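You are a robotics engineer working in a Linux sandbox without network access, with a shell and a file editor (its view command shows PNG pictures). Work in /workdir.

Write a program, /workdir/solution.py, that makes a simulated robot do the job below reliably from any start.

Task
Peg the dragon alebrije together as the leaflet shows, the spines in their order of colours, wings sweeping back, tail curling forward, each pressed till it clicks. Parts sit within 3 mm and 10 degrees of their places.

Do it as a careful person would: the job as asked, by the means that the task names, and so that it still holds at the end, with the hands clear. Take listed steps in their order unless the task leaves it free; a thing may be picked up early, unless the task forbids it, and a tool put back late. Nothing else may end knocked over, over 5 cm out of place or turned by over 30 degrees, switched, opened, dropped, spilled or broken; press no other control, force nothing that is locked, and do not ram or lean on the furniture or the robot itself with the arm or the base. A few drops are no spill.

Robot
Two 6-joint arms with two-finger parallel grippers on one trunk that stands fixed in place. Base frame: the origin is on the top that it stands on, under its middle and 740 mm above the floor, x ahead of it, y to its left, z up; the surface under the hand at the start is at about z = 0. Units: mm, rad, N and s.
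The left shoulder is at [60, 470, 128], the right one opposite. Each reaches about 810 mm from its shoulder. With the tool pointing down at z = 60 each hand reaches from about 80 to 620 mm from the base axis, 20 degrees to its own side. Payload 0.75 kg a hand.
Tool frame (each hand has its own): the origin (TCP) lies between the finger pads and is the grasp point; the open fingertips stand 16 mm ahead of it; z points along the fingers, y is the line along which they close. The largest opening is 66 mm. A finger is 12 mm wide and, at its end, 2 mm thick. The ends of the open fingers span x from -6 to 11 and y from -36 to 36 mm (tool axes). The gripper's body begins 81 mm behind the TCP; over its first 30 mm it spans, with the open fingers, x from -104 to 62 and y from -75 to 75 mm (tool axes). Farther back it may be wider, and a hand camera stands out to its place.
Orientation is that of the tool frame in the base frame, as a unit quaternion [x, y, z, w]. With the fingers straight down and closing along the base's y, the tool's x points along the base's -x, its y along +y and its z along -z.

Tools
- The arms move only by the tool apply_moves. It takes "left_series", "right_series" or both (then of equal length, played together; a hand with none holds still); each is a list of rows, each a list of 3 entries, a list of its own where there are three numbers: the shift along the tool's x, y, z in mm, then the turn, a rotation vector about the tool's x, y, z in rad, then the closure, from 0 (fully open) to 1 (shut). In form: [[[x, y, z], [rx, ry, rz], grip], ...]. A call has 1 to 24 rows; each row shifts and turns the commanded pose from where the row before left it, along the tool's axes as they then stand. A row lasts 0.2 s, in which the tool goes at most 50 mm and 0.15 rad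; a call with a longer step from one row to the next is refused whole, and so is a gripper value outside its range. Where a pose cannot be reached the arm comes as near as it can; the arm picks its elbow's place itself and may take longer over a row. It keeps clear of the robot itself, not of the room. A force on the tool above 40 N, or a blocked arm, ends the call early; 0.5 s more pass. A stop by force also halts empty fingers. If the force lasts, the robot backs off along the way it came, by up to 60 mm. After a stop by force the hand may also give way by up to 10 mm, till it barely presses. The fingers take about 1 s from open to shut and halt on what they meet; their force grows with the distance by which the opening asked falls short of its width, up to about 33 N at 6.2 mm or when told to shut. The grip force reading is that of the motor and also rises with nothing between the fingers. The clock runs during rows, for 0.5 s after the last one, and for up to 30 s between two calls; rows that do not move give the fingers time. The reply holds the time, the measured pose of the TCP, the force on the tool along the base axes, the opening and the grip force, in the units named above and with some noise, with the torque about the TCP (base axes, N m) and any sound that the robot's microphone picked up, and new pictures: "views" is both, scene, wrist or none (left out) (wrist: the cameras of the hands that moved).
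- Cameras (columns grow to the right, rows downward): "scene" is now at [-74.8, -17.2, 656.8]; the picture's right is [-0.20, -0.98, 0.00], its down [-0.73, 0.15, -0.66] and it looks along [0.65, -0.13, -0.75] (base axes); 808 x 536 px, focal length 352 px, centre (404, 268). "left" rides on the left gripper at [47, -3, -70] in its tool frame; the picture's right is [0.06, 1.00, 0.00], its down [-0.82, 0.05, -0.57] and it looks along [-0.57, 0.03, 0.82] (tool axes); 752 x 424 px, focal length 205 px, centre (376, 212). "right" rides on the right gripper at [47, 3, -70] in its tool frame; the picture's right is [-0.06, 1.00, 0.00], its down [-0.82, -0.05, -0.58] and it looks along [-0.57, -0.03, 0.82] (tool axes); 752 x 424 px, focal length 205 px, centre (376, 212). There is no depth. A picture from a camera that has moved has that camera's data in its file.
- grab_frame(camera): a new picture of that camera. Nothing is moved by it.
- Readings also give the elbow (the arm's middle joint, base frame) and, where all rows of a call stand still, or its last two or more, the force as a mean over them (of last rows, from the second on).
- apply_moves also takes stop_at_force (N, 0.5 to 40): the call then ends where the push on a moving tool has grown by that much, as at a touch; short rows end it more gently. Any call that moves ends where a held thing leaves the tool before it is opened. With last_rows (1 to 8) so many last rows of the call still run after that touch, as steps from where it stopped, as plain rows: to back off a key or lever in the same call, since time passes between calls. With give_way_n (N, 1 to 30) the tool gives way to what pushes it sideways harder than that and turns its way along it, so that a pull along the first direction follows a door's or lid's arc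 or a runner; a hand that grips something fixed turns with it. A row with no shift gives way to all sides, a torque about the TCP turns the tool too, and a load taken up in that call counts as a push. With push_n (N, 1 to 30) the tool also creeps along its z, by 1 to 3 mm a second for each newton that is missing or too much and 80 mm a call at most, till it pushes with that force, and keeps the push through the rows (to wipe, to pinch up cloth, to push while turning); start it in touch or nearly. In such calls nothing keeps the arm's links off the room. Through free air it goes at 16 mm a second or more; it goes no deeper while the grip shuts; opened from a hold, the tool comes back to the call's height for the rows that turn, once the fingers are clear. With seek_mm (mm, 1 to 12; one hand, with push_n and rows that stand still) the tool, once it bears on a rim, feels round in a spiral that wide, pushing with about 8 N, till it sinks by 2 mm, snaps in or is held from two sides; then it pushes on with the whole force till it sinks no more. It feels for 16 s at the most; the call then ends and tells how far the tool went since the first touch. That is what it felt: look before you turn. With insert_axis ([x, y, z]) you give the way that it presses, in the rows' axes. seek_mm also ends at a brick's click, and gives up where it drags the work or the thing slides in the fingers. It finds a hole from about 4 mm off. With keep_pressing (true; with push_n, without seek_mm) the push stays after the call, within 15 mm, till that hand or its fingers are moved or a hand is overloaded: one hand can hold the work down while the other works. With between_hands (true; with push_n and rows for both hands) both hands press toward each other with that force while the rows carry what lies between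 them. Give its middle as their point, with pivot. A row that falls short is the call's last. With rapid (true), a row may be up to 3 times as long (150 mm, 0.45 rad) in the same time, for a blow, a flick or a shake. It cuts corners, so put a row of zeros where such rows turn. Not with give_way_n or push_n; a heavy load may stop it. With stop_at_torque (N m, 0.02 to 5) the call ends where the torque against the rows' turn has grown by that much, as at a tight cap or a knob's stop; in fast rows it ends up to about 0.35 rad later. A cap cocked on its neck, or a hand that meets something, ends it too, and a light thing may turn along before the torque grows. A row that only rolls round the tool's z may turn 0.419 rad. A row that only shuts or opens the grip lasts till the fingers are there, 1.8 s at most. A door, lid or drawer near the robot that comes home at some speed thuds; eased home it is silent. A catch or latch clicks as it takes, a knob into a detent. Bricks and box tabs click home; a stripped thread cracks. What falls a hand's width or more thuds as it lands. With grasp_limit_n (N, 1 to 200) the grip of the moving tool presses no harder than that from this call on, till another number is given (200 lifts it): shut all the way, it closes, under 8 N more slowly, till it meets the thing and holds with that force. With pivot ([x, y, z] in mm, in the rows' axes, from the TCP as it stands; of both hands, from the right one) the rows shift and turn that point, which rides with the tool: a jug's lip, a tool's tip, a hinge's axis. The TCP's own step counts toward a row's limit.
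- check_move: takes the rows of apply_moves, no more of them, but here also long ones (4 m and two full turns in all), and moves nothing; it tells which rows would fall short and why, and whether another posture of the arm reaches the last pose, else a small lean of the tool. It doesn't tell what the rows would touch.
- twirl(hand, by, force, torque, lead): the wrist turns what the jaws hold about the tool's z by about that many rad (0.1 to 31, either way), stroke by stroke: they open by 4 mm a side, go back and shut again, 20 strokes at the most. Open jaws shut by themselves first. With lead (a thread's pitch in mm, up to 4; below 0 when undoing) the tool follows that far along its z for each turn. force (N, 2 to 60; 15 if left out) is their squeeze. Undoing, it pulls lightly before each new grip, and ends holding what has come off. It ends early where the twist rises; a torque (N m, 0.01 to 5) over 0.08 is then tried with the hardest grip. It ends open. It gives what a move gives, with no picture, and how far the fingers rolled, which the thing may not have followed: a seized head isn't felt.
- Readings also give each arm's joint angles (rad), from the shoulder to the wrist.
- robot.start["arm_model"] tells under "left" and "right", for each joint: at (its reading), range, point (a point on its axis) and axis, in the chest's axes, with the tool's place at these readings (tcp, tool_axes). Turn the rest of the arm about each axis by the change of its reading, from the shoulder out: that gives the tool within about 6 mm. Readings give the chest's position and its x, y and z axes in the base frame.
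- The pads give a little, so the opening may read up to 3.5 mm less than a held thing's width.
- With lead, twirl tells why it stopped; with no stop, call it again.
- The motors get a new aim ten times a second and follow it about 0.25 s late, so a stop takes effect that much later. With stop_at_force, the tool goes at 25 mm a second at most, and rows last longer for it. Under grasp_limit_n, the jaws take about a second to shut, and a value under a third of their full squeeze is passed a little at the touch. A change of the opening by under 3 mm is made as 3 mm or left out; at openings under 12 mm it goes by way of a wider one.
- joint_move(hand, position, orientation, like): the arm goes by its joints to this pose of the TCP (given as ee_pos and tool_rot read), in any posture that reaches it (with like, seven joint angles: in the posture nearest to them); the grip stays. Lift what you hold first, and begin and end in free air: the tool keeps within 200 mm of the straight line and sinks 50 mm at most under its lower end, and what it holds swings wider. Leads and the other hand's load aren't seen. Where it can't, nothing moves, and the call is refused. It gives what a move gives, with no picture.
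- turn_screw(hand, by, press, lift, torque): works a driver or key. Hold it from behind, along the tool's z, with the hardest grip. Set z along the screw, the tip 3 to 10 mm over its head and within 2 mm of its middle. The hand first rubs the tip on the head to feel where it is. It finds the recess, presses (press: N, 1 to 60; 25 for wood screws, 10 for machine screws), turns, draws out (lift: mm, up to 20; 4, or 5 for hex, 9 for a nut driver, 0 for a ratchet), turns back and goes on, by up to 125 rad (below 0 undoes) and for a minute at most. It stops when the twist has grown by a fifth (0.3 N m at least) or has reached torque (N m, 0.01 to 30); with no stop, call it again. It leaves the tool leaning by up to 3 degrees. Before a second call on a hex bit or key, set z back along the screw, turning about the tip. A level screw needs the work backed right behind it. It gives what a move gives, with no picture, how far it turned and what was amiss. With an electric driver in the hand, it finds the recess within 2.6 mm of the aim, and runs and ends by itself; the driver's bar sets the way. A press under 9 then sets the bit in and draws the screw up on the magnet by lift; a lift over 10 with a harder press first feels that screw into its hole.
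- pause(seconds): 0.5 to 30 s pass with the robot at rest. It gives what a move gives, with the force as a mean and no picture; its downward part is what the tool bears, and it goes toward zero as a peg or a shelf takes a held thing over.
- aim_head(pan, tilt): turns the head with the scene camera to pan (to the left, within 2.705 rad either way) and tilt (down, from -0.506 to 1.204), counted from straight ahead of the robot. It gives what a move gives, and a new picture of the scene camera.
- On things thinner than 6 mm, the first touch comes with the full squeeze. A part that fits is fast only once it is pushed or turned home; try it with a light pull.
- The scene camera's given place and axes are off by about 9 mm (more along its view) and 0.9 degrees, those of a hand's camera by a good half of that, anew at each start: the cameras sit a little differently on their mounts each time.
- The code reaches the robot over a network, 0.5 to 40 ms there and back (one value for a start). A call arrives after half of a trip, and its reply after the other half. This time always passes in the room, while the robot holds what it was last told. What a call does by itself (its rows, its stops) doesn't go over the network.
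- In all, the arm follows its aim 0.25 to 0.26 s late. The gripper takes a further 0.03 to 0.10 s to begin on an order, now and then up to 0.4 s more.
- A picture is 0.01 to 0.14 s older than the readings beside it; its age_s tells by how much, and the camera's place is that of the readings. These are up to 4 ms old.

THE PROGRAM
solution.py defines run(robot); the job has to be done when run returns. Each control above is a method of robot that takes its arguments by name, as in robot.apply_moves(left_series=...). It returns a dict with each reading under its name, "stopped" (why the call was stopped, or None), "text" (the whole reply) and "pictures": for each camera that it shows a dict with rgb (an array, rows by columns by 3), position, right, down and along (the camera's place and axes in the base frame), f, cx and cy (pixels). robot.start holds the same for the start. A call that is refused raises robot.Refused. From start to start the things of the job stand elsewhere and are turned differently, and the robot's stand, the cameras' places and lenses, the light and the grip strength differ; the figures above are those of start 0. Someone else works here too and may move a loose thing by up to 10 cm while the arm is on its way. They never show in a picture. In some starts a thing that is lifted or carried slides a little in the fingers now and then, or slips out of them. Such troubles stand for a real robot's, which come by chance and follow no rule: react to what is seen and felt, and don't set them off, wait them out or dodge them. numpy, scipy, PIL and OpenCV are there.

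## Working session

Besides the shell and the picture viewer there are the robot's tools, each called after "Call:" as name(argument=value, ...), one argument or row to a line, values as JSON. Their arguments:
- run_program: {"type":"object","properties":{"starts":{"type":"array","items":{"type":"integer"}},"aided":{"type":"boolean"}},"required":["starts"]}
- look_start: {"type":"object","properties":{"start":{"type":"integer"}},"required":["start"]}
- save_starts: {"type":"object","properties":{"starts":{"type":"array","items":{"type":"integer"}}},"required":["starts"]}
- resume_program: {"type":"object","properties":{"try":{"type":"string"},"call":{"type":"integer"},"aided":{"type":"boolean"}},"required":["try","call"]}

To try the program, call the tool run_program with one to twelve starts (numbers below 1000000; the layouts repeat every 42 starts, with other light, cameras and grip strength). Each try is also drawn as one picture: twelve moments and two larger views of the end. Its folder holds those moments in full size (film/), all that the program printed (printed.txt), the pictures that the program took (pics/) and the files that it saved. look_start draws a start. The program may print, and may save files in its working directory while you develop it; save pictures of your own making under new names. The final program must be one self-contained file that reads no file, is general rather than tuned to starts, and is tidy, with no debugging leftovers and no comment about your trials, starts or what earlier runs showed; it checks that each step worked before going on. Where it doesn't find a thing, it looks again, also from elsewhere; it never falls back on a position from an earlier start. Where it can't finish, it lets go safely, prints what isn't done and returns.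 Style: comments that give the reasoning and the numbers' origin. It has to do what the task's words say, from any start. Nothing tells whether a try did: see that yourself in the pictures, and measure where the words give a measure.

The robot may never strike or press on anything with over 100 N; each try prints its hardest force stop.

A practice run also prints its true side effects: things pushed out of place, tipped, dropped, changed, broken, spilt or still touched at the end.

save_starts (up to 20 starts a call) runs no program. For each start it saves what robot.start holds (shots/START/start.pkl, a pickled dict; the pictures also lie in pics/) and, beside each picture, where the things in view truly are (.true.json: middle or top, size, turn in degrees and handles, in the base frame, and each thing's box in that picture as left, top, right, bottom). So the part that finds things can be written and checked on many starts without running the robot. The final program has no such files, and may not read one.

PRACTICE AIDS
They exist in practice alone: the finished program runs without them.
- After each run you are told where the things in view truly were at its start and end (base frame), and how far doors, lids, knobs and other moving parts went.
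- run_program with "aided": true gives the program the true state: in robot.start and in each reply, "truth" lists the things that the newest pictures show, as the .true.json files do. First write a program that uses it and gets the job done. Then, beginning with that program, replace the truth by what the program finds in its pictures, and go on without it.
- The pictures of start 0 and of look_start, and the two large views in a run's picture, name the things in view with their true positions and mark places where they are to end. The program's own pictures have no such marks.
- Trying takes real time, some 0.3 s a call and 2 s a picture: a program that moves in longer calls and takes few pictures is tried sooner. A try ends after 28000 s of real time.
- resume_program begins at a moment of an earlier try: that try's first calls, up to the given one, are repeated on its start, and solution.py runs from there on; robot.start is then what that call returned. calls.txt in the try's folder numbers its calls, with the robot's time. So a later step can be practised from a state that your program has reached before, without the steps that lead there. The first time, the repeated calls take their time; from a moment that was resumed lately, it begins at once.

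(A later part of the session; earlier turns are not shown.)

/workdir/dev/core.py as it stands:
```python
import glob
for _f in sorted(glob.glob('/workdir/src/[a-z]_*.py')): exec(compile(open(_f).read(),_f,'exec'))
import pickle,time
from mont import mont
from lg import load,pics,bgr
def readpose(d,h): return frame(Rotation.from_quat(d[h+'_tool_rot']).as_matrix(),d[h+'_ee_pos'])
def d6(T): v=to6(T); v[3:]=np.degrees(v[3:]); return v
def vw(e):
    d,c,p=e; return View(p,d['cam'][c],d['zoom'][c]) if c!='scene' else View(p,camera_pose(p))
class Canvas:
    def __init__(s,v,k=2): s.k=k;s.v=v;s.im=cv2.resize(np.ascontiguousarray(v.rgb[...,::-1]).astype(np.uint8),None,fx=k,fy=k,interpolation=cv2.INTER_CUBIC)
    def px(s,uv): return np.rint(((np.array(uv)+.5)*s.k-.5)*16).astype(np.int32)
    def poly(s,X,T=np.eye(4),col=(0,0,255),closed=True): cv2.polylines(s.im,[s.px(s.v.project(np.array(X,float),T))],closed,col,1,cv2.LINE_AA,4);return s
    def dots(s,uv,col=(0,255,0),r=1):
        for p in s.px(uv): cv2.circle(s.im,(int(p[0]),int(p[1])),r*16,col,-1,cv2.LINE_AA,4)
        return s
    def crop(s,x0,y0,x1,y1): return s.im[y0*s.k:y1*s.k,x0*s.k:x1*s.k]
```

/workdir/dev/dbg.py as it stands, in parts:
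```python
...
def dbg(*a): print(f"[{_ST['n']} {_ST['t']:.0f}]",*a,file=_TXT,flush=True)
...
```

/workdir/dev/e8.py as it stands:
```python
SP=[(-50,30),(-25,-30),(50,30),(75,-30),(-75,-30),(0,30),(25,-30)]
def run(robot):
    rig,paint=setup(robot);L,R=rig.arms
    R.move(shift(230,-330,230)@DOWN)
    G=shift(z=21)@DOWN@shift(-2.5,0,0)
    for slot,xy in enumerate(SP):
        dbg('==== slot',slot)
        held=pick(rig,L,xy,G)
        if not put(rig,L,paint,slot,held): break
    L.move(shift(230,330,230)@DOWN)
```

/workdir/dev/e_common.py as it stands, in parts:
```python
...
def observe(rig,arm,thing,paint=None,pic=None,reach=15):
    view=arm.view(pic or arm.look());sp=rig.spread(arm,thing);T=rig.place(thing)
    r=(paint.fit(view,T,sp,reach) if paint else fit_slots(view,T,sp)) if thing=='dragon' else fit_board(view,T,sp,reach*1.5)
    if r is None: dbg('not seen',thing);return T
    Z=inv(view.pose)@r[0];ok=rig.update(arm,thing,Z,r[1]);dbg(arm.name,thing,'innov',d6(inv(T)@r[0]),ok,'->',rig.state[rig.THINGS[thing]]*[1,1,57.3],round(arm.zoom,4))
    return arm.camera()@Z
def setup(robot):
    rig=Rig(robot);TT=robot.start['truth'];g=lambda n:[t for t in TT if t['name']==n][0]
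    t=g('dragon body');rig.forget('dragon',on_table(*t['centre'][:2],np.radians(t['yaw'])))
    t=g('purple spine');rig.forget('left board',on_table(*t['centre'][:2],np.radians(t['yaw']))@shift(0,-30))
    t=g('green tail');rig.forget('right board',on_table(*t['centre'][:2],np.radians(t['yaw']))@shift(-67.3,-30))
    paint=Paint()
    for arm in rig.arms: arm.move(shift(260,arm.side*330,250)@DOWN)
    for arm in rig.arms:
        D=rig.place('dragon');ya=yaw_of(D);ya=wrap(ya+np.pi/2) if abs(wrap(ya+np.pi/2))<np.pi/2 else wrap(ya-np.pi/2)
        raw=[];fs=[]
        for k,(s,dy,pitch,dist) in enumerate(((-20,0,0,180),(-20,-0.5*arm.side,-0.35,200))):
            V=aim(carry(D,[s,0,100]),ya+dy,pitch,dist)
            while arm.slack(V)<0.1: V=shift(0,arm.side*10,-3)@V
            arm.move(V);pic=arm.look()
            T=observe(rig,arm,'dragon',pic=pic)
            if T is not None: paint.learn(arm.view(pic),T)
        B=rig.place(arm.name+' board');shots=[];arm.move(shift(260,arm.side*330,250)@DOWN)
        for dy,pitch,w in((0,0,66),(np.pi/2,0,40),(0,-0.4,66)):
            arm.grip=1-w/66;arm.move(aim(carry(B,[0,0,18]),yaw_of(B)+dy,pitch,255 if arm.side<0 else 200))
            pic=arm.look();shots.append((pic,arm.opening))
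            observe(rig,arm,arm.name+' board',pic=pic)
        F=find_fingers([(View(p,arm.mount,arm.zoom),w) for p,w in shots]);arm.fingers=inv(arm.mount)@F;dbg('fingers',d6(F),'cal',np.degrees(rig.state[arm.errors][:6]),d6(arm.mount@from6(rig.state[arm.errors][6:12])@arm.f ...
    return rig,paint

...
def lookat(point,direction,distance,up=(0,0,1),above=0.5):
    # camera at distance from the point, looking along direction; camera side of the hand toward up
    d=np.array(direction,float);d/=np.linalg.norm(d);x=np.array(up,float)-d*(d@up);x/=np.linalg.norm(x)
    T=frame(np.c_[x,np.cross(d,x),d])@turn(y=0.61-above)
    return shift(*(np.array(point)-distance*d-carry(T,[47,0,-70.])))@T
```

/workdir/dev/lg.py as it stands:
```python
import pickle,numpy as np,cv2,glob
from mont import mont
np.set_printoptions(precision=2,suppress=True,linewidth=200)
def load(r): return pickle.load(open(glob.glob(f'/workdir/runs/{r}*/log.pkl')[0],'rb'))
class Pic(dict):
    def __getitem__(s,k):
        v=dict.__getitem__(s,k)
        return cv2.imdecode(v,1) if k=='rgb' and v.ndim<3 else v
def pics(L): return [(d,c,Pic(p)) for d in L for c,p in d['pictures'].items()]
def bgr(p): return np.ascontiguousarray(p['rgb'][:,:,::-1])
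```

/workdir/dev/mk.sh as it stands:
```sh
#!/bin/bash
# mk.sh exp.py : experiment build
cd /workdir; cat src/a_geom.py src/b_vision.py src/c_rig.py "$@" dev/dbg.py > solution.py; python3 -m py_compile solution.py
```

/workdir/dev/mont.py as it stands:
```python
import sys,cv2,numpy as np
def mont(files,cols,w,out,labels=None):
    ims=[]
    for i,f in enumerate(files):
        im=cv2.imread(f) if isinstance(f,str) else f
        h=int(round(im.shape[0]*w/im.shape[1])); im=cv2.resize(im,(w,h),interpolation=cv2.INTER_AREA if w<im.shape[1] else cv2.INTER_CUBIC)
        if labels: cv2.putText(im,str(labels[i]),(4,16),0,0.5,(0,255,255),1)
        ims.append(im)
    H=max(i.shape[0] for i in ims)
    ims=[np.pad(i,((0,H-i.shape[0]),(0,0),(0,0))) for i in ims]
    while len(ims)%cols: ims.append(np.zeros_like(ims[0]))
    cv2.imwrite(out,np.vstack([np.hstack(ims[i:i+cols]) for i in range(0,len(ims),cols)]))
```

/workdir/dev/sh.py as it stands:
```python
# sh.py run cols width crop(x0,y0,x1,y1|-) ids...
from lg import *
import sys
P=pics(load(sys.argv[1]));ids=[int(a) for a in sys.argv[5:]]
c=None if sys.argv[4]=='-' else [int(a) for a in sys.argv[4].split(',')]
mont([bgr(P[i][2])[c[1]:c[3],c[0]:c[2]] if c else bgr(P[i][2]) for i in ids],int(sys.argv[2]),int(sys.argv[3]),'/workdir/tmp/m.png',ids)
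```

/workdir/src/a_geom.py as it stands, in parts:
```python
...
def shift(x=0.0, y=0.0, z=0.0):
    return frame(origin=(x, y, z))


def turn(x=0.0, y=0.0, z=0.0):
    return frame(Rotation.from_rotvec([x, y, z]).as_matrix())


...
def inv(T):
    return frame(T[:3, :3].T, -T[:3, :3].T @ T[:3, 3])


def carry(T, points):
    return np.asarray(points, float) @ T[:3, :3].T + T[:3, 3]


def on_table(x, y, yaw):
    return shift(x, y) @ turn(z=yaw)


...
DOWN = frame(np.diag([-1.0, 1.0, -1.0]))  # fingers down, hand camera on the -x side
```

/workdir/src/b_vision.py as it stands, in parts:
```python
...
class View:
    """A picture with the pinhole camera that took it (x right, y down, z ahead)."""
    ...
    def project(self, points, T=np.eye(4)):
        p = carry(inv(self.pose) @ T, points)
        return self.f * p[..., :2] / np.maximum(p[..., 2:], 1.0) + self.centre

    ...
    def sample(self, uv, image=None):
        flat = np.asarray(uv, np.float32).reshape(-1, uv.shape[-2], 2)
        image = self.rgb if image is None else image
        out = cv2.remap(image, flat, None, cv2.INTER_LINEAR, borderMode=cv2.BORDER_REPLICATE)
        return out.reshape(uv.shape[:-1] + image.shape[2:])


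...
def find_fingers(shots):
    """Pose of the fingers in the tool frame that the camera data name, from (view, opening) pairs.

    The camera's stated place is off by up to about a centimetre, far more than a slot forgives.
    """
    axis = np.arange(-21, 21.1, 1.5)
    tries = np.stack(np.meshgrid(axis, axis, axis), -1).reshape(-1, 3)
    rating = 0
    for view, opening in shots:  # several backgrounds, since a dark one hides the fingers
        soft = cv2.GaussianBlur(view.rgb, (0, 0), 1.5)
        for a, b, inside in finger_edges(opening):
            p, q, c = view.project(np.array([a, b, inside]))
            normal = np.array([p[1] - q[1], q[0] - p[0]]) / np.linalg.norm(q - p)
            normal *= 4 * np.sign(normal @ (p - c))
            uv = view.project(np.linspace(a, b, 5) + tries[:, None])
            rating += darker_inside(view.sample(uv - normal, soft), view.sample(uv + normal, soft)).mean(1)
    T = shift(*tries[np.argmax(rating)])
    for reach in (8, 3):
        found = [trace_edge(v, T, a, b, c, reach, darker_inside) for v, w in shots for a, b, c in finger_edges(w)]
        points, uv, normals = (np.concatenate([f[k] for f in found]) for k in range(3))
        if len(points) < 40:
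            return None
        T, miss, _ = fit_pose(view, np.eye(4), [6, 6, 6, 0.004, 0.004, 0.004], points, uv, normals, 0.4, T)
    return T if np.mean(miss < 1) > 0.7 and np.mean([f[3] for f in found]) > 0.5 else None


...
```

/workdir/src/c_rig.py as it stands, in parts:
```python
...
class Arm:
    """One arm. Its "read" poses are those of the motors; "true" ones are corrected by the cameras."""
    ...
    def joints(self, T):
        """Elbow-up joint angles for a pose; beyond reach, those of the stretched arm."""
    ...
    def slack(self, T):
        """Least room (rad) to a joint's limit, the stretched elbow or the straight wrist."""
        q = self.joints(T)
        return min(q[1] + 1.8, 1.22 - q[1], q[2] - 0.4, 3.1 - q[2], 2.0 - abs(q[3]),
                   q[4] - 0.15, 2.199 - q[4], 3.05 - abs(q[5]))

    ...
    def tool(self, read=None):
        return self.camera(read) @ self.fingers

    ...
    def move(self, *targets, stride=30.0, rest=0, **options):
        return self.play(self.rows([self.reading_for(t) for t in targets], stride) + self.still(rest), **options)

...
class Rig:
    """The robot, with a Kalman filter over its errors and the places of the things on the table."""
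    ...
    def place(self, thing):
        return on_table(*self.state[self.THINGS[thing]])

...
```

Call:
run_program(
  starts=[3],
  aided=true,
)

```text
start 3: the program ran to its end; ended at 46 s after 24 calls; force stops 0; side effects: none; picture: runs/022_start3/film.png
truly, at the start (base frame, mm): dragon body middle [241.0, -11.0, 62.0], turned -166.0 degrees; red spine middle [277.0, 299.0, 28.0], turned -76.0 degrees; orange spine middle [225.0, 260.0, 31.0], turned -76.0 degrees; yellow spine middle [301.0, 202.0, 34.0], turned -76.0 degrees; green spine middle [249.0, 163.0, 35.0], turned -76.0 degrees; blue spine middle [212.0, 308.0, 34.0], turned -76.0 degrees; purple spine middle [289.0, 250.0, 31.0], turned -76.0 degrees; pink spine middle [237.0, 211.0, 28.0], turned -76.0 degrees; white horn middle [209.0, -376.0, 34.0], turned -59.0 degrees; yellow ear middle [158.0, -291.0, 39.0], turned -59.0 degrees; orange wing middle [208.0, -298.0, 56.0], turned -59.0 degrees; white horn middle [235.0, -419.0, 34.0], turned -59.0 degrees; yellow ear middle [183.0, -334.0, 39.0], turned -59.0 degrees; orange wing middle [243.0, -277.0, 56.0], turned -59.0 degrees; green tail middle [287.0, -379.0, 63.0], turned -59.0 degrees; spine drying board middle [260.0, 243.0, 9.0], turned -76.0 degrees
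truly, at the end (base frame, mm): dragon body middle [241.0, -11.0, 62.0], turned -166.0 degrees; red spine middle [277.0, 299.0, 28.0], turned -76.0 degrees; orange spine middle [225.0, 260.0, 31.0], turned -76.0 degrees; yellow spine middle [301.0, 202.0, 34.0], turned -76.0 degrees; green spine middle [249.0, 163.0, 35.0], turned -76.0 degrees; blue spine middle [212.0, 308.0, 34.0], turned -76.0 degrees; purple spine middle [289.0, 250.0, 31.0], turned -76.0 degrees; pink spine middle [237.0, 211.0, 28.0], turned -76.0 degrees; white horn middle [209.0, -376.0, 34.0], turned -59.0 degrees; yellow ear middle [158.0, -291.0, 39.0], turned -59.0 degrees; orange wing middle [208.0, -298.0, 56.0], turned -59.0 degrees; white horn middle [235.0, -419.0, 34.0], turned -59.0 degrees; yellow ear middle [183.0, -334.0, 39.0], turned -59.0 degrees; orange wing middle [243.0, -277.0, 56.0], turned -59.0 degrees; green tail middle [287.0, -379.0, 63.0], turned -59.0 degrees; spine drying board middle [260.0, 243.0, 9.0], turned -76.0 degrees
olution.py", line 701, in run
    rig,paint=setup(robot);L,R=rig.arms
              ~~~~~^^^^^^^
  File "solution.py", line 662, in setup
    F=find_fingers([(View(p,arm.mount,arm.zoom),w) for p,w in shots]);arm.fingers=inv(arm.mount)@F;dbg('fingers',d6(F),'cal',np.degrees(rig.state[arm.errors][:6]),d6(arm.mount@from6(rig.state[arm.errors][6:12])@arm.fingers))
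                                                                                  ~~~~~~~~~~~~~~^~
ValueError: matmul: Input operand 1 does not have enough dimensions (has 0, gufunc core with signature (n?,k),(k,m?)->(n?,m?) requires 1)
```

```bash
cd /workdir; grep -v PIC runs/022*/dbg.txt | tail -n +13 | head -c 12000
```

```text
  File "solution.py", line 731, in run
    try: _run(robot)
         ~~~~^^^^^^^
  File "solution.py", line 701, in run
    rig,paint=setup(robot);L,R=rig.arms
              ~~~~~^^^^^^^
  File "solution.py", line 662, in setup
    F=find_fingers([(View(p,arm.mount,arm.zoom),w) for p,w in shots]);arm.fingers=inv(arm.mount)@F;dbg('fingers',d6(F),'cal',np.degrees(rig.state[arm.errors][:6]),d6(arm.mount@from6(rig.state[arm.errors][6:12])@arm.fingers))
                                                                                  ~~~~~~~~~~~~~~^~
ValueError: matmul: Input operand 1 does not have enough dimensions (has 0, gufunc core with signature (n?,k),(k,m?)->(n?,m?) requires 1)
```

```bash
cd /workdir; head -30 runs/022*/dbg.txt | head -c 3000; cd dev; python3 sh.py 022 2 700 - 6 7 8 9
```

```text
[4 8] PIC 0 left
[4 8] left dragon innov [21.48 12.8   0.38  3.15 -3.56 -1.43] True -> [ 242.17   -2.92 -166.64] 0.9969
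[6 10] PIC 1 left
[6 10] left dragon innov [-1.17 -1.46 -1.49  0.03  0.42 -0.26] True -> [ 245.68   -5.74 -165.65] 1.0
[9 18] PIC 2 left
[9 18] left left board innov [-6.22  2.25  0.66 -0.06 -0.13  0.58] True -> [259.29 249.74 -75.24] 1.0011
[11 21] PIC 3 left
[11 21] left left board innov [-3.32 -1.06 -0.07  0.4  -0.04  0.06] True -> [256.   249.25 -75.21] 1.0007
[13 25] PIC 4 left
[13 25] left left board innov [-0.49  0.08  0.32 -0.05 -0.05 -0.09] True -> [255.68 249.88 -75.3 ] 1.001
[13 25] fingers [ 2.67 -0.16  1.26  0.33 -0.01 -0.18] cal [-0.04  0.14 -0.03  3.3   2.4  -1.2 ] [ 2.22  0.23 -2.33 -0.32  0.34 -0.21]
[15 30] PIC 5 right
[15 30] right dragon innov [ 6.4  12.67 -0.54  0.71  0.53 -0.16] True -> [ 236.2    -6.17 -166.16] 0.9956
[17 32] PIC 6 right
[17 32] right dragon innov [ 1.04  1.14 -1.36 -0.26  0.32  0.17] True -> [ 235.89   -7.72 -165.63] 1.001
[20 38] PIC 7 right
[20 38] right right board innov [-3.2   2.51  1.4   0.01  0.09  0.55] True -> [ 226.94 -332.87  -58.38] 1.001
[22 42] PIC 8 right
[22 42] right right board innov [-1.59 -1.4  -0.05  0.1  -0.1  -0.09] True -> [ 225.66 -333.88  -58.51] 1.0015
[24 46] PIC 9 right
[24 46] right right board innov [-1.21  0.58 -0.02  0.   -0.13  0.12] True -> [ 225.09 -332.77  -58.53] 1.0012
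[24 46] Traceback (most recent call last):
  File "solution.py", line 731, in run
    try: _run(robot)
         ~~~~^^^^^^^
  File "solution.py", line 701, in run
    rig,paint=setup(robot);L,R=rig.arms
              ~~~~~^^^^^^^
  File "solution.py", line 662, in setup
    F=find_fingers([(View(p,arm.mount,arm.zoom),w) for p,w in shots]);arm.fingers=inv(arm.mount)@F;dbg('fingers',d6(F),'cal',np.degrees(rig.state[arm.errors][:6]),d6(arm.mount@from6(rig.state[arm.errors][6:12])@arm.fingers))
```

View /workdir/tmp/m.png

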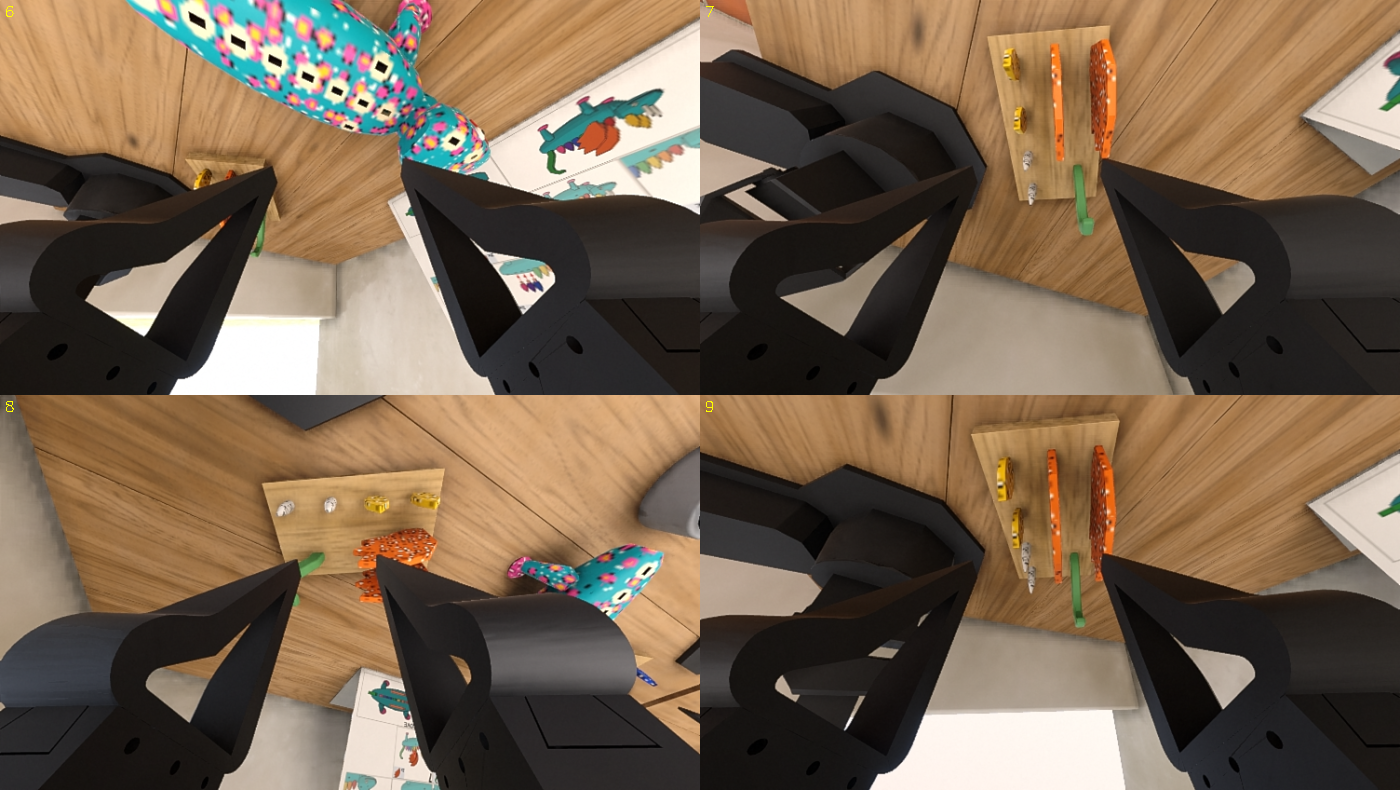

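```bash
cd /workdir; python3 - <<'EOF'
s=open('/workdir/dev/e_common.py').read()
s=s.replace("raw=[];fs=[]","shots=[]").replace("            T=observe(rig,arm,'dragon',pic=pic)\n","            T=observe(rig,arm,'dragon',pic=pic);shots.append((pic,arm.opening))\n").replace("B=rig.place(arm.name+' board');shots=[];","B=rig.place(arm.name+' board');")
open('/workdir/dev/e_common.py','w').write(s)
s=open('/workdir/src/b_vision.py').read()
s=s.replace('''        points, uv, normals = (np.concatenate([f[k] for f in found]) for k in range(3))
        if len(points) < 40:
            return None
''','''        found = [f if f[3] > 0.55 else (f[0][:0], f[1][:0], f[2][:0], 0) for f in found]
        clear = np.array([f[3] > 0 for f in found]).reshape(len(shots), -1)
        if not clear.any(0).all():  # each of the six edges has to show in some picture
            return None
        points, uv, normals = (np.concatenate([f[k] for f in found]) for k in range(3))
''').replace("return T if np.mean(miss < 1) > 0.7 and np.mean([f[3] for f in found]) > 0.5 else None","return T if np.mean(miss < 1) > 0.7 else None")
open('/workdir/src/b_vision.py','w').write(s)
EOF
cd dev; python3 - <<'EOF'
from core import *
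class Rb: pass
rb=Rb();rb.start=pickle.load(open('/workdir/shots/3/start.pkl','rb'));rig=Rig(rb)
P=pics(load('022'))
for h,ids in (('left',range(0,5)),('right',range(5,10)),('right',range(7,10)),('right',range(5,7))):
    A=getattr(rig,h);F=find_fingers([(View(P[i][2],A.mount,1.001),P[i][0][h+'_grip_width']) for i in ids]);print(None if F is None else d6(F))
EOF
cd ..; dev/mk.sh dev/e_common.py dev/e8.py
```

```text
[ 2.64 -0.17  1.27  0.32 -0.05 -0.18]
[-0.49 -5.52  1.48  0.6  -0.05  0.18]
[-0.46 -5.55  1.55  0.56 -0.    0.13]
[-0.52 -5.5   1.47  0.67 -0.1   0.25]
```

Call:
run_program(
  starts=[3],
  aided=true,
)

```text
start 3: the program ran to its end; ended at 311 s after 247 calls; force stops 0; side effects: none; picture: runs/023_start3/film.png
truly, at the start (base frame, mm): dragon body middle [241.0, -11.0, 62.0], turned -166.0 degrees; red spine middle [277.0, 299.0, 28.0], turned -76.0 degrees; orange spine middle [225.0, 260.0, 31.0], turned -76.0 degrees; yellow spine middle [301.0, 202.0, 34.0], turned -76.0 degrees; green spine middle [249.0, 163.0, 35.0], turned -76.0 degrees; blue spine middle [212.0, 308.0, 34.0], turned -76.0 degrees; purple spine middle [289.0, 250.0, 31.0], turned -76.0 degrees; pink spine middle [237.0, 211.0, 28.0], turned -76.0 degrees; white horn middle [209.0, -376.0, 34.0], turned -59.0 degrees; yellow ear middle [158.0, -291.0, 39.0], turned -59.0 degrees; orange wing middle [208.0, -298.0, 56.0], turned -59.0 degrees; white horn middle [235.0, -419.0, 34.0], turned -59.0 degrees; yellow ear middle [183.0, -334.0, 39.0], turned -59.0 degrees; orange wing middle [243.0, -277.0, 56.0], turned -59.0 degrees; green tail middle [287.0, -379.0, 63.0], turned -59.0 degrees; spine drying board middle [260.0, 243.0, 9.0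], turned -76.0 degrees
truly, at the end (base frame, mm): dragon body middle [240.0, -2.0, 62.0], turned -167.0 degrees; red spine middle [276.0, 7.0, 96.0], turned -168.0 degrees; orange spine middle [252.0, 1.0, 101.0], turned -167.0 degrees; yellow spine middle [228.0, -4.0, 104.0], turned -167.0 degrees; green spine middle [205.0, -10.0, 105.0], turned -167.0 degrees; blue spine middle [181.0, -15.0, 103.0], turned -167.0 degrees; purple spine middle [157.0, -20.0, 99.0], turned -168.0 degrees; pink spine middle [133.0, -26.0, 94.0], turned -168.0 degrees; white horn middle [209.0, -376.0, 34.0], turned -59.0 degrees; yellow ear middle [158.0, -291.0, 39.0], turned -59.0 degrees; orange wing middle [208.0, -298.0, 56.0], turned -59.0 degrees; white horn middle [235.0, -419.0, 34.0], turned -59.0 degrees; yellow ear middle [183.0, -334.0, 39.0], turned -59.0 degrees; orange wing middle [243.0, -277.0, 56.0], turned -59.0 degrees; green tail middle [287.0, -379.0, 63.0], turned -59.0 degrees; wing drying board middle [226.0, -337.0, 9.0], turned -59.0 degrees
```

```bash
cd /workdir; grep -v PIC runs/023*/dbg.txt | tail -n +13 | head -c 12000
```

```text
[25 50] ==== slot 0
[28 54] left left board innov [ 0.13 -0.26  0.06 -0.01 -0.1   0.02] True -> [254.1  246.41 -75.39] 1.0001
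[30 56]   hover [[0.8, 0.2, -0.5]] [-0.16  0.14  0.01]
[31 57] closed 6.8 [ 0.43 -0.35  5.2 ] [ 0.06  0.74 -0.49 -0.17 -0.12  0.01] [ 0.27 -0.66  0.6  -0.1   0.21 -0.07] [270.32 299.94  38.43]
[32 58]   rise0 [270.57 300.09  43.  ]
[33 58]   rise1 [270.81 299.36  56.86]
[36 65] left dragon innov [ 0.29 -0.82 -0.14 -0.16  0.12 -0.09] True -> [ 235.09   -7.91 -165.77] 0.9999
[44 72]   hover [[3.4, -0.5, 3.9], [-0.4, -0.1, 7.5], [-0.8, -0.5, 1.3], [-0.2, -0.4, 0.3]] [-0.4  -0.43  0.2 ]
[46 73] PECK 0 (0, 0) [-0.33 -0.35  2.66] [-0.47 -1.12 -6.44] [-0.39 -0.86 -8.27] [  4.5 -10.3   2. ] [ 4.3 -9.2  3.4]
[47 75] press 8 [ -0.27  -0.25 -12.48] [ 3.13 -7.18  8.86] 6.8
[48 77] press 13 [ -0.31  -0.14 -12.63] [ 1.51 -3.53 14.52] 6.8
[49 79] REPLY None ['heard: snap']
[49 79] press 18 [ -0.45   2.13 -13.63] [ 0.34 -0.62 19.05] 6.8
[50 79] unload [ -0.14  -3.22 -13.39] [-6.9 13.  -5.9]
[51 81] open [ -0.56  -2.81 -10.99] [-6.35 13.16 -3.39]
[52 82]   rise0 [270.47   2.09 115.25]
[53 82]   rise1 [270.83   1.29 129.85]
[54 83] ==== slot 1
[57 89] left left board innov [-0.16 -0.74 -0.18 -0.03 -0.02  0.39] True -> [253.19 246.74 -75.33] 0.9997
[59 91]   hover [[0.2, -0.8, -0.0]] [-0.2  -0.28  0.3 ]
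[60 92] closed 6.8 [ 1.34 -1.19  5.98] [ 0.9   0.06 -0.03  0.22 -0.26  0.3 ] [ 0.6   0.94  0.45 -0.22  0.27 -0.12] [218.63 261.5   38.39]
[61 93]   rise0 [218.41 261.48  41.98]
[62 94]   rise1 [218.99 260.8   55.82]
[65 100] left dragon innov [-0.6  -3.22 -0.25  0.03  0.05 -0.04] True -> [ 234.52   -4.43 -165.87] 0.9997
[73 107]   hover [[2.5, -0.4, 4.4], [-0.6, -0.1, 5.2], [1.3, -0.3, 1.5], [-0.4, -0.4, -0.3]] [-0.56 -0.32 -0.2 ]
[75 109] PECK 1 (0, 0) [-0.49 -0.29  3.3 ] [-0.19 -0.71 -8.5 ] [  0.07  -0.54 -10.25] [ 3.7 -8.5  1.8] [ 3.4 -9.8  2.6]
[76 110] press 8 [ -0.05  -0.06 -12.94] [ 2.77 -7.12  9.4 ] 6.8
[77 112] REPLY None ['heard: snap']
[77 112] press 13 [ -0.14   0.59 -14.48] [ 1.52 -4.2  14.37] 6.8
[78 113] unload [  0.05  -2.81 -14.54] [-5.6 11.9 -5.1]
[79 114] open [  0.25  -2.76 -12.54] [-5.35 12.77 -3.1 ]
[80 115]   rise0 [246.03  -0.64 114.67]
[81 116]   rise1 [246.69  -1.04 127.37]
[82 117] ==== slot 2
[85 122] left left board innov [-0.03 -0.07  0.08 -0.04 -0.04  0.24] True -> [253.1  246.83 -75.3 ] 0.9996
[89 126]   hover [[0.7, 0.9, 1.2], [-0.2, -0.6, 0.4]] [-0.31 -0.29  0.11]
[90 127] closed 6.8 [ 1.99 -2.39  4.71] [ 0.63 -0.3   0.35  0.2  -0.37  0.11] [ 0.92  0.16  1.77 -0.02  0.25  0.13] [295.42 204.75  37.31]
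[91 128]   rise0 [295.55 205.06  41.  ]
[92 129]   rise1 [296.39 204.31  54.58]
[95 135] left dragon innov [ 0.   -2.86 -0.36  0.01  0.04 -0.11] True -> [ 234.23   -2.98 -166.07] 0.9997
[101 140]   hover [[3.1, -0.3, 5.1], [-1.5, -1.1, 5.4], [-0.4, 0.3, -0.8]] [-0.43 -0.04 -0.26]
[103 142] PECK 2 (0, 0) [-0.34  0.35  3.76] [-0.47  0.73 -3.96] [-0.62  0.04 -7.56] [ 1.4 -4.4  5.1] [ 1.6 -5.3  3.2]
[104 144] REPLY None ['heard: snap']
[104 144] press 8 [ -0.84   0.78 -14.92] [ 1.45 -3.96  8.72] 6.8
[105 144] unload [ -0.75   0.76 -14.92] [-0.4  1.6  0.6]
[106 146] open [ -0.61  -0.62 -14.78] [-1.44  3.05  0.18]
[107 146]   rise0 [222.23  -5.56 116.02]
[108 147]   rise1 [222.48  -5.66 125.02]
[109 148] ==== slot 3
[112 154] left left board innov [ 0.3   0.06 -0.29 -0.05  0.05  0.21] True -> [253.11 246.86 -75.33] 0.9997
[116 157]   hover [[1.7, 0.1, 0.7], [-0.8, 0.1, -0.2]] [-0.46 -0.05  0.17]
[117 158] closed 6.8 [ 1.09 -2.06  5.52] [-0.12 -0.73 -0.24 -0.07 -0.46  0.17] [0.2  0.85 0.61 0.2  0.42 0.02] [244.72 164.43  38.09]
[118 159]   rise0 [244.42 164.57  40.54]
[119 160]   rise1 [244.99 164.19  54.23]
[122 166] left dragon innov [-0.45 -0.59 -0.11  0.07  0.05  0.09] True -> [ 234.17   -2.65 -166.03] 0.9995
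[128 172]   hover [[1.5, -0.6, 4.2], [0.6, -0.1, 6.7], [0.2, 0.0, -0.6]] [-0.56 -0.16 -0.02]
[130 173] PECK 3 (0, 0) [ 0.22 -0.    3.64] [-0.44 -0.96 -6.01] [-0.47 -0.78 -8.43] [ 2.7 -8.2  3. ] [ 2.  -7.6  3. ]
[131 175] press 8 [ -0.41   0.74 -13.94] [ 1.79 -6.87  8.52] 6.8
[132 177] press 13 [ -0.36   0.9  -14.12] [ 1.3  -4.26 15.23] 6.8
[133 178] REPLY None ['heard: snap']
[133 178] press 18 [ -0.42   1.62 -14.95] [ 0.27 -0.46 18.9 ] 6.8
[134 179] unload [ -0.4   -3.14 -14.87] [-4.2 13.8 -3.2]
[135 180] open [ -0.41  -3.48 -13.96] [-4.28 13.04 -2.81]
[136 181]   rise0 [198.08 -11.56 118.62]
[137 182]   rise1 [198.14 -11.57 128.44]
[138 183] ==== slot 4
[141 189] left left board innov [ 0.21 -0.04  0.22 -0.07 -0.08  0.17] True -> [253.03 246.93 -75.35] 0.9995
[143 191]   hover [[0.5, -0.1, -0.4]] [-0.38  0.15  0.39]
[144 192] closed 6.8 [ 1.63 -2.16  6.34] [ 0.31  0.36 -0.45 -0.24 -0.33  0.39] [ 0.21 -0.17 -0.09 -0.03  0.19  0.08] [205.37 309.41  39.23]
[145 193]   rise0 [205.38 309.43  44.02]
[146 194]   rise1 [206.44 308.89  57.8 ]
[149 200] left dragon innov [-0.14 -3.03 -0.1   0.02  0.04 -0.44] True -> [ 233.36    0.42 -166.46] 0.999
[157 207]   hover [[1.9, -0.5, 4.2], [-0.4, -0.2, 6.1], [-0.2, -0.1, 2.1], [-0.3, 0.2, -0.0]] [-0.5  -0.13 -0.27]
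[159 208] PECK 4 (0, 0) [-0.26  0.29  3.02] [-0.24 -0.76 -5.98] [-0.3  -0.68 -8.5 ] [ 2.2 -9.2  1.8] [ 1.3 -9.3  3.5]
[160 210] press 8 [ -0.45   0.49 -13.1 ] [ 1.55 -6.87  8.71] 6.8
[161 212] press 13 [ -0.47   0.68 -13.15] [ 0.83 -3.51 15.18] 6.8
[162 214] press 18 [ -0.47   1.75 -13.42] [ 0.02  0.39 19.23] 6.8
[163 215] REPLY None ['heard: snap']
[163 215] press 24 [ -0.36   4.07 -14.62] [-0.34  1.24 25.23] 7.0
[164 216] unload [ -0.44  -3.23 -14.39] [-4.  12.9 -5. ]
[165 217] open [ -1.08  -2.53 -12.55] [-3.21 11.81 -2.69]
[166 218]   rise0 [174.6  -14.8  119.25]
[167 219]   rise1 [174.19 -14.73 130.29]
[168 220] ==== slot 5
[171 225] left left board innov [-0.06 -0.18  0.07  0.02  0.03  0.15] True -> [252.99 246.96 -75.34] 0.999
[173 227]   hover [[0.4, -0.3, 0.3]] [-0.32 -0.2  -0.02]
[174 228] closed 6.8 [ 2.2  -2.2   5.28] [ 0.56  0.37  0.33  0.11 -0.36 -0.02] [ 1.41 -1.09  2.48  0.16  0.19 -0.16] [281.04 253.29  36.59]
[175 229]   rise0 [281.68 252.9   40.95]
[176 230]   rise1 [282.5  251.81  54.49]
[179 236] left dragon innov [-0.95 -2.4  -0.18  0.06  0.16 -0.67] True -> [ 233.31    3.06 -167.14] 0.9986
[185 242]   hover [[2.2, -0.5, 3.1], [0.5, -0.4, -0.3], [0.4, -0.5, 0.2]] [-0.52 -0.03 -0.07]
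[187 243] PECK 5 (0, 0) [ 0.25 -0.56  2.79] [ 0.39 -0.22 -2.53] [ 0.41 -0.13 -2.59] [ 1.  -7.2 13. ] [ 0.2 -4.2 15.9]
[188 244]   rise0 [150.2  -16.7  119.74]
[189 245]   rise1 [150.19 -16.02 130.01]
[191 246] left dragon innov [-0.28  0.11 -0.    0.05  0.18  0.04] True -> [ 233.2     3.1  -167.13] 0.9982
[205 258]   hover [[1.3, -0.9, 2.9], [0.6, 0.4, -0.5], [0.3, 0.9, 0.7], [0.2, -0.6, 1.8], [-1.2, 0.9, -3.0], [0.7, -0.9, 4.1], [-0.6, 0.5, -2.5]] [-0.74 -0.06 -0.08]
[207 259] PECK 5 (0, 0) [-0.46  0.62  5.48] [-0.95  0.63 -5.56] [-1.23  0.59 -8.66] [ 0.3 -1.8  3.7] [ 1.3 -1.2  4.9]
[208 261] press 8 [ -1.04   0.71 -13.88] [ 0.44 -2.34 10.56] 6.8
[209 263] press 13 [ -0.98   0.9  -13.94] [ 0.65 -1.68 16.15] 6.8
[210 264] press 18 [ -1.11   1.92 -14.09] [ 0.23 -0.03 19.34] 6.8
[211 266] press 24 [ -1.23   3.51 -14.39] [-0.28  2.51 26.33] 6.8
[212 268] REPLY None ['heard: snap']
[212 268] press 30 [ -1.05   5.22 -17.37] [ 0.47  1.53 31.46] 7.0
[213 269] unload [ -1.11  -0.18 -16.68] [-1.9 10.8 -0.2]
[214 270] open [ -1.1   -1.41 -17.12] [-2.41 10.82  0.53]
[215 271]   rise0 [150.09 -17.26 109.53]
[216 272]   rise1 [150.55 -17.98 121.03]
[217 273] ==== slot 6
[220 279] left left board innov [ 1.08 -0.82  0.11  0.01  0.02 -0.13] True -> [252.58 247.05 -75.36] 0.9979
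[224 282]   hover [[0.9, -0.1, 0.2], [0.3, -0.7, 0.7]] [-0.43 -0.08  0.13]
[225 283] closed 6.8 [ 1.02 -2.33  5.06] [ 0.89  0.16  0.7  -0.03 -0.43  0.13] [ 1.22  0.33  1.41 -0.01  0.44  0.3 ] [230.02 213.01  37.63]
[226 284]   rise0 [230.29 213.06  40.36]
[227 285]   rise1 [230.76 212.44  54.88]
[230 291] left dragon innov [-0.12  1.28 -0.59  0.05  0.08 -0.18] True -> [ 233.07    2.92 -167.15] 0.9981
[238 298]   hover [[1.3, -0.4, 3.2], [-0.1, -0.5, 1.2], [0.7, -0.3, 5.9], [-0.4, -0.5, 0.6]] [-0.63  0.15 -0.11]
[240 299] PECK 6 (0, 0) [-0.44 -0.36  2.39] [-0.57 -0.8  -5.63] [-0.52 -0.61 -6.83] [  0.9 -10.8   1.8] [ 1.5 -7.9  3.4]
[241 301] REPLY None ['heard: snap']
[241 301] press 8 [ -0.4    0.85 -13.46] [ 0.56 -6.49  8.51] 6.8
[242 302] unload [ -0.19   0.16 -13.05] [-1.3  2.2  1.3]
[243 303] open [ -1.    -0.73 -13.31] [-0.46  1.98  0.36]
[244 304]   rise0 [126.38 -21.74 108.44]
[245 305]   rise1 [126.86 -22.28 118.3 ]
```

```bash
cd /workdir
cat > dev/e9.py <<'EOF'
def run(robot):
    rig,paint=setup(robot);L,R=rig.arms
    L.move(shift(230,330,230)@DOWN);B=rig.place('right board')
    for p,d,dist in (((-50,45,65),(0,-1,-0.7),150),((65,30,70),(0,-1,-0.7),150),((-50,-35,45),(0,1,-0.8),140),((50,-35,45),(0,1,-0.8),140)):
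        for above in (0.5,0.3,0.1,-0.1,-0.3):
            V=lookat(carry(B,p),B[:3,:3]@d,dist,above=above)
            if R.slack(V)>0.1 and carry(V,[0,0,16])[2]>(150 if d[1]<0 else 100): break
        else:
            dbg('none',p);continue
        dbg('view',p,above,V[:3,3],R.slack(V))
        R.move(shift(z=60)@R.tool(),shift(z=60)@V,V,rest=1);observe(rig,R,'right board')
EOF
dev/mk.sh dev/e_common.py dev/e9.py; cd dev; python3 - <<'EOF'
from core import *
exec(open('e_common.py').read())
class Rb: pass
rb=Rb();rb.start=pickle.load(open('/workdir/shots/3/start.pkl','rb'));rig=Rig(rb);R=rig.right
B=on_table(226,-337,np.radians(-59))
for p,d,dist in (((-50,45,65),(0,-1,-0.7),150),((65,30,70),(0,-1,-0.7),150),((-50,-35,45),(0,1,-0.8),140),((50,-35,45),(0,1,-0.8),140)):
    for above in (0.5,0.3,0.1,-0.1,-0.3,-0.5):
        V=lookat(carry(B,p),B[:3,:3]@d,dist,above=above);print(p,above,round(R.slack(V),2),carry(inv(B)@V,[0,0,16]).round(),carry(inv(B)@V,[-104,0,-81]).round(),R.joints(V).round(1))
EOF
```

```text
(-50, 45, 65) 0.5 0.02 [-50. 115.  69.] [-50. 250.  24.] [0.7 0.8 1.3 0.2 2.2 0.2]
(-50, 45, 65) 0.3 -0.12 [-50. 100.  81.] [-50. 223.  10.] [0.7 0.8 1.3 0.2 2.3 0.2]
(-50, 45, 65) 0.1 -0.26 [-50.  87.  96.] [-50. 194.   2.] [0.7 0.9 1.3 0.2 2.5 0.2]
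(-50, 45, 65) -0.1 -0.38 [-50.  78. 113.] [-50. 164.  -0.] [0.7 0.9 1.3 0.3 2.6 0.2]
(-50, 45, 65) -0.3 -0.49 [-50.  72. 131.] [-50. 134.   3.] [0.7 0.9 1.4 0.4 2.7 0.3]
(-50, 45, 65) -0.5 -0.6 [-50.  70. 151.] [-50. 105.  13.] [0.7 0.9 1.5 0.4 2.8 0.3]
(65, 30, 70) 0.5 0.06 [ 65. 100.  74.] [ 65. 235.  29.] [ 0.5  0.7  1.4 -0.1  2.1 -0.1]
(65, 30, 70) 0.3 -0.09 [65. 85. 86.] [ 65. 208.  15.] [ 0.5  0.7  1.4 -0.1  2.3 -0.1]
(65, 30, 70) 0.1 -0.22 [ 65.  72. 101.] [ 65. 179.   7.] [ 0.5  0.8  1.4 -0.1  2.4 -0.1]
(65, 30, 70) -0.1 -0.34 [ 65.  63. 118.] [ 65. 149.   5.] [ 0.5  0.8  1.5 -0.1  2.5 -0.1]
(65, 30, 70) -0.3 -0.45 [ 65.  57. 136.] [ 65. 119.   8.] [ 0.5  0.8  1.5 -0.2  2.7 -0.1]
(65, 30, 70) -0.5 -0.56 [ 65.  55. 156.] [65. 90. 18.] [ 0.5  0.8  1.6 -0.2  2.8 -0.1]
(-50, -35, 45) 0.5 0.13 [-50. -97.  47.] [ -50. -234.   11.] [ 2.8 -0.3  3.  -0.7  1.3 -0.3]
(-50, -35, 45) 0.3 0.12 [-50. -81.  58.] [ -50. -208.   -5.] [ 2.8 -0.   3.  -0.8  1.3 -0.1]
(-50, -35, 45) 0.1 0.12 [-50. -67.  72.] [ -50. -180.  -15.] [ 2.8  0.2  3.  -0.9  1.4  0.1]
(-50, -35, 45) -0.1 0.13 [-50. -57.  89.] [ -50. -150.  -19.] [ 2.8  0.5  3.  -0.9  1.4  0.2]
(-50, -35, 45) -0.3 0.15 [-50. -50. 107.] [ -50. -120.  -17.] [ 2.7  0.7  2.9 -1.   1.5  0.4]
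(-50, -35, 45) -0.5 0.18 [-50. -47. 126.] [-50. -91.  -9.] [ 2.5  0.9  2.9 -1.   1.7  0.6]
(50, -35, 45) 0.5 0.02 [ 50. -97.  47.] [  50. -234.   11.] [-2.3 -0.4  3.1  0.3  1.5  0.1]
(50, -35, 45) 0.3 0.01 [ 50. -81.  58.] [  50. -208.   -5.] [-2.3 -0.1  3.1  0.3  1.3  0. ]
(50, -35, 45) 0.1 0.01 [ 50. -67.  72.] [  50. -180.  -15.] [-2.3  0.3  3.1  0.3  1.2 -0.1]
(50, -35, 45) -0.1 0.03 [ 50. -57.  89.] [  50. -150.  -19.] [-2.3  0.6  3.1  0.4  1.1 -0.2]
(50, -35, 45) -0.3 0.06 [ 50. -50. 107.] [  50. -120.  -17.] [-2.2  0.9  3.   0.5  1.  -0.4]
(50, -35, 45) -0.5 0.01 [ 50. -47. 126.] [ 50. -91.  -9.] [-2.   1.2  3.   0.6  1.1 -0.6]
```

```bash
cd /workdir; cat > dev/e9.py <<'EOF'
def run(robot):
    rig,paint=setup(robot);L,R=rig.arms
    L.move(shift(230,330,230)@DOWN);B=rig.place('right board')
    for p,yaw,pitch in (((-45,110,165),-np.pi/2,0),((60,100,175),-np.pi/2,0),((-45,-70,130),np.pi/2,0),((50,-70,130),np.pi/2,0),((-45,-55,165),np.pi/2,0)):
        V=B@shift(*p)@turn(z=yaw)@DOWN@turn(y=pitch)
        dbg('view',p,V[:3,3],R.slack(V),R.joints(V))
        if R.slack(V)<0.03: continue
        R.move(shift(z=200-R.tool()[2,3])@R.tool(),shift(z=200-V[2,3])@V,V,rest=1);observe(rig,R,'right board')
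EOF
dev/mk.sh dev/e_common.py dev/e9.py; cat > dev/rect.py <<'EOF'
from core import *
def rect(e,T,x0,x1,z0,z1,k=5,y=0,grid=10):
    v=vw(e);x,z=np.meshgrid(np.arange(x0*k,x1*k)/k,np.arange(z1*k,z0*k,-1)/k)
    im=v.sample(v.project(np.stack([x,0*x+y,z],-1),T))[...,::-1].astype(np.uint8).copy();ov=im.copy()
    for g in range(-200,200,grid):
        cv2.line(ov,((g-x0)*k,0),((g-x0)*k,2000),(255,255,0) if g else (255,0,0),1);cv2.line(ov,(0,(z1-g)*k),(2000,(z1-g)*k),(255,255,0) if g else (255,0,0),1)
    im=cv2.addWeighted(im,.65,ov,.35,0)
    for g in range(-200,200,2*grid):
        cv2.putText(im,str(g),((g-x0)*k+2,12),0,.4,(255,255,255));cv2.putText(im,str(g),(1,(z1-g)*k-2),0,.4,(255,255,255))
    return im
def grid(ims,cols,out='/workdir/tmp/m.png'):
    H=max(i.shape[0] for i in ims);ims=[np.pad(i,((0,H-i.shape[0]+2),(0,2),(0,0))) for i in ims]
    rows=[np.hstack(ims[i:i+cols]) for i in range(0,len(ims),cols)];W=max(r.shape[1] for r in rows)
    cv2.imwrite(out,np.vstack([np.pad(r,((0,0),(0,W-r.shape[1]),(0,0))) for r in rows]))
EOF
```

```text
(no output)
```

Call:
run_program(
  starts=[38],
  aided=true,
)

```text
start 38: the program ran to its end; ended at 73 s after 35 calls; force stops 0; side effects: none; picture: runs/024_start38/film.png
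truly, at the start (base frame, mm): dragon body middle [314.0, 95.0, 62.0], turned -161.0 degrees; red spine middle [295.0, 435.0, 28.0], turned -54.0 degrees; orange spine middle [262.0, 379.0, 31.0], turned -54.0 degrees; yellow spine middle [355.0, 355.0, 34.0], turned -54.0 degrees; green spine middle [321.0, 299.0, 35.0], turned -54.0 degrees; blue spine middle [232.0, 420.0, 34.0], turned -54.0 degrees; purple spine middle [325.0, 395.0, 31.0], turned -54.0 degrees; pink spine middle [292.0, 339.0, 28.0], turned -54.0 degrees; white horn middle [237.0, -349.0, 34.0], turned -67.0 degrees; yellow ear middle [198.0, -257.0, 39.0], turned -67.0 degrees; orange wing middle [248.0, -271.0, 56.0], turned -67.0 degrees; white horn middle [256.0, -395.0, 34.0], turned -67.0 degrees; yellow ear middle [218.0, -303.0, 39.0], turned -67.0 degrees; orange wing middle [284.0, -256.0, 56.0], turned -67.0 degrees; green tail middle [313.0, -363.0, 63.0], turned -67.0 degrees; spine drying board middle [301.0, 377.0, 9.0], turned -54.0 degrees
truly, at the end (base frame, mm): dragon body middle [314.0, 95.0, 62.0], turned -161.0 degrees; red spine middle [295.0, 435.0, 28.0], turned -54.0 degrees; orange spine middle [262.0, 379.0, 31.0], turned -54.0 degrees; yellow spine middle [355.0, 355.0, 34.0], turned -54.0 degrees; green spine middle [321.0, 299.0, 35.0], turned -54.0 degrees; blue spine middle [232.0, 420.0, 34.0], turned -54.0 degrees; purple spine middle [325.0, 395.0, 31.0], turned -54.0 degrees; pink spine middle [292.0, 339.0, 28.0], turned -54.0 degrees; white horn middle [237.0, -349.0, 34.0], turned -67.0 degrees; yellow ear middle [198.0, -257.0, 39.0], turned -67.0 degrees; orange wing middle [248.0, -271.0, 56.0], turned -67.0 degrees; white horn middle [256.0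, -395.0, 34.0], turned -67.0 degrees; yellow ear middle [218.0, -303.0, 39.0], turned -67.0 degrees; orange wing middle [284.0, -256.0, 56.0], turned -67.0 degrees; green tail middle [313.0, -363.0, 63.0], turned -67.0 degrees; wing drying board middle [260.0, -313.0, 9.0], turned -67.0 degrees
```

```bash
cd /workdir; cat runs/024*/dbg.txt | tail -n +20 | cut -c1-200| head -c 3000
```

```text
[24 45] PIC 9 right
[24 45] right right board innov [ 2.82 -0.76  0.22  0.37 -0.21 -0.  ] True -> [ 264.49 -318.97  -68.3 ] 1.0005
[24 45] fingers [ 3.84 -0.19  7.69  0.17  0.02 -0.25] cal [ 0.09 -0.1  -0.28 -3.49 -0.57 -1.98] [ 2.35 -0.28  0.97  0.34  0.19 -0.3 ]
[25 48] view (-45, 110, 165) [ 350.05 -236.48  165.  ] 0.2071959391533822 [ 0.68  0.06  1.7   0.    1.37 -2.84]
[28 58] PIC 10 right
[28 58] not seen right board
[28 58] view (60, 100, 175) [ 379.59 -337.73  175.  ] -0.07819555085052388 [ 0.39 -0.03  1.78  0.    1.39 -3.13]
[28 58] view (-45, -70, 130) [ 182.81 -303.06  130.  ] 0.7588693362413963 [ 0.94 -0.45  2.34  0.    1.25  0.56]
[31 66] PIC 11 right
[31 66] right right board innov [-0.01 -0.13 -0.3  -0.03  0.22  0.06] True -> [ 264.98 -319.13  -68.42] 0.9988
[31 66] view (50, -70, 130) [ 217.95 -391.32  130.  ] 0.68016559971029 [ 0.46 -0.57  2.42  0.    1.29  0.08]
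[33 70] PIC 12 right
[33 70] right right board innov [ 0.33  0.57  0.11  0.04  0.07 -0.09] True -> [ 265.16 -319.41  -68.27] 0.9995
[33 70] view (-45, -55, 165) [ 196.75 -297.51  165.  ] 0.828370599376957 [ 0.9  -0.44  2.21  0.    1.37  0.52]
[35 73] PIC 13 right
[35 73] right right board innov [-0.21  0.1  -0.37  0.01  0.    0.03] True -> [ 265.19 -319.41  -68.31] 0.9993
```

```bash
cd /workdir/dev; python3 - <<'EOF'
from rect import *
L=load('024');P=pics(L);B=on_table(*L[-1]['state'][39:42])@shift(z=18)
grid([rect(P[10],B,-105,105,-10,115,4,45),rect(P[10],B,0,110,-10,115,4,30),rect(P[11],B,-105,10,-10,115,4,-35),rect(P[12],B,0,110,-10,115,4,-35),rect(P[12],B,0,110,-10,115,4,30)],3)
cv2.imwrite('/workdir/tmp/n.png',np.hstack([bgr(P[10][2]),bgr(P[12][2])]))
EOF
```

```text
(no output)
```

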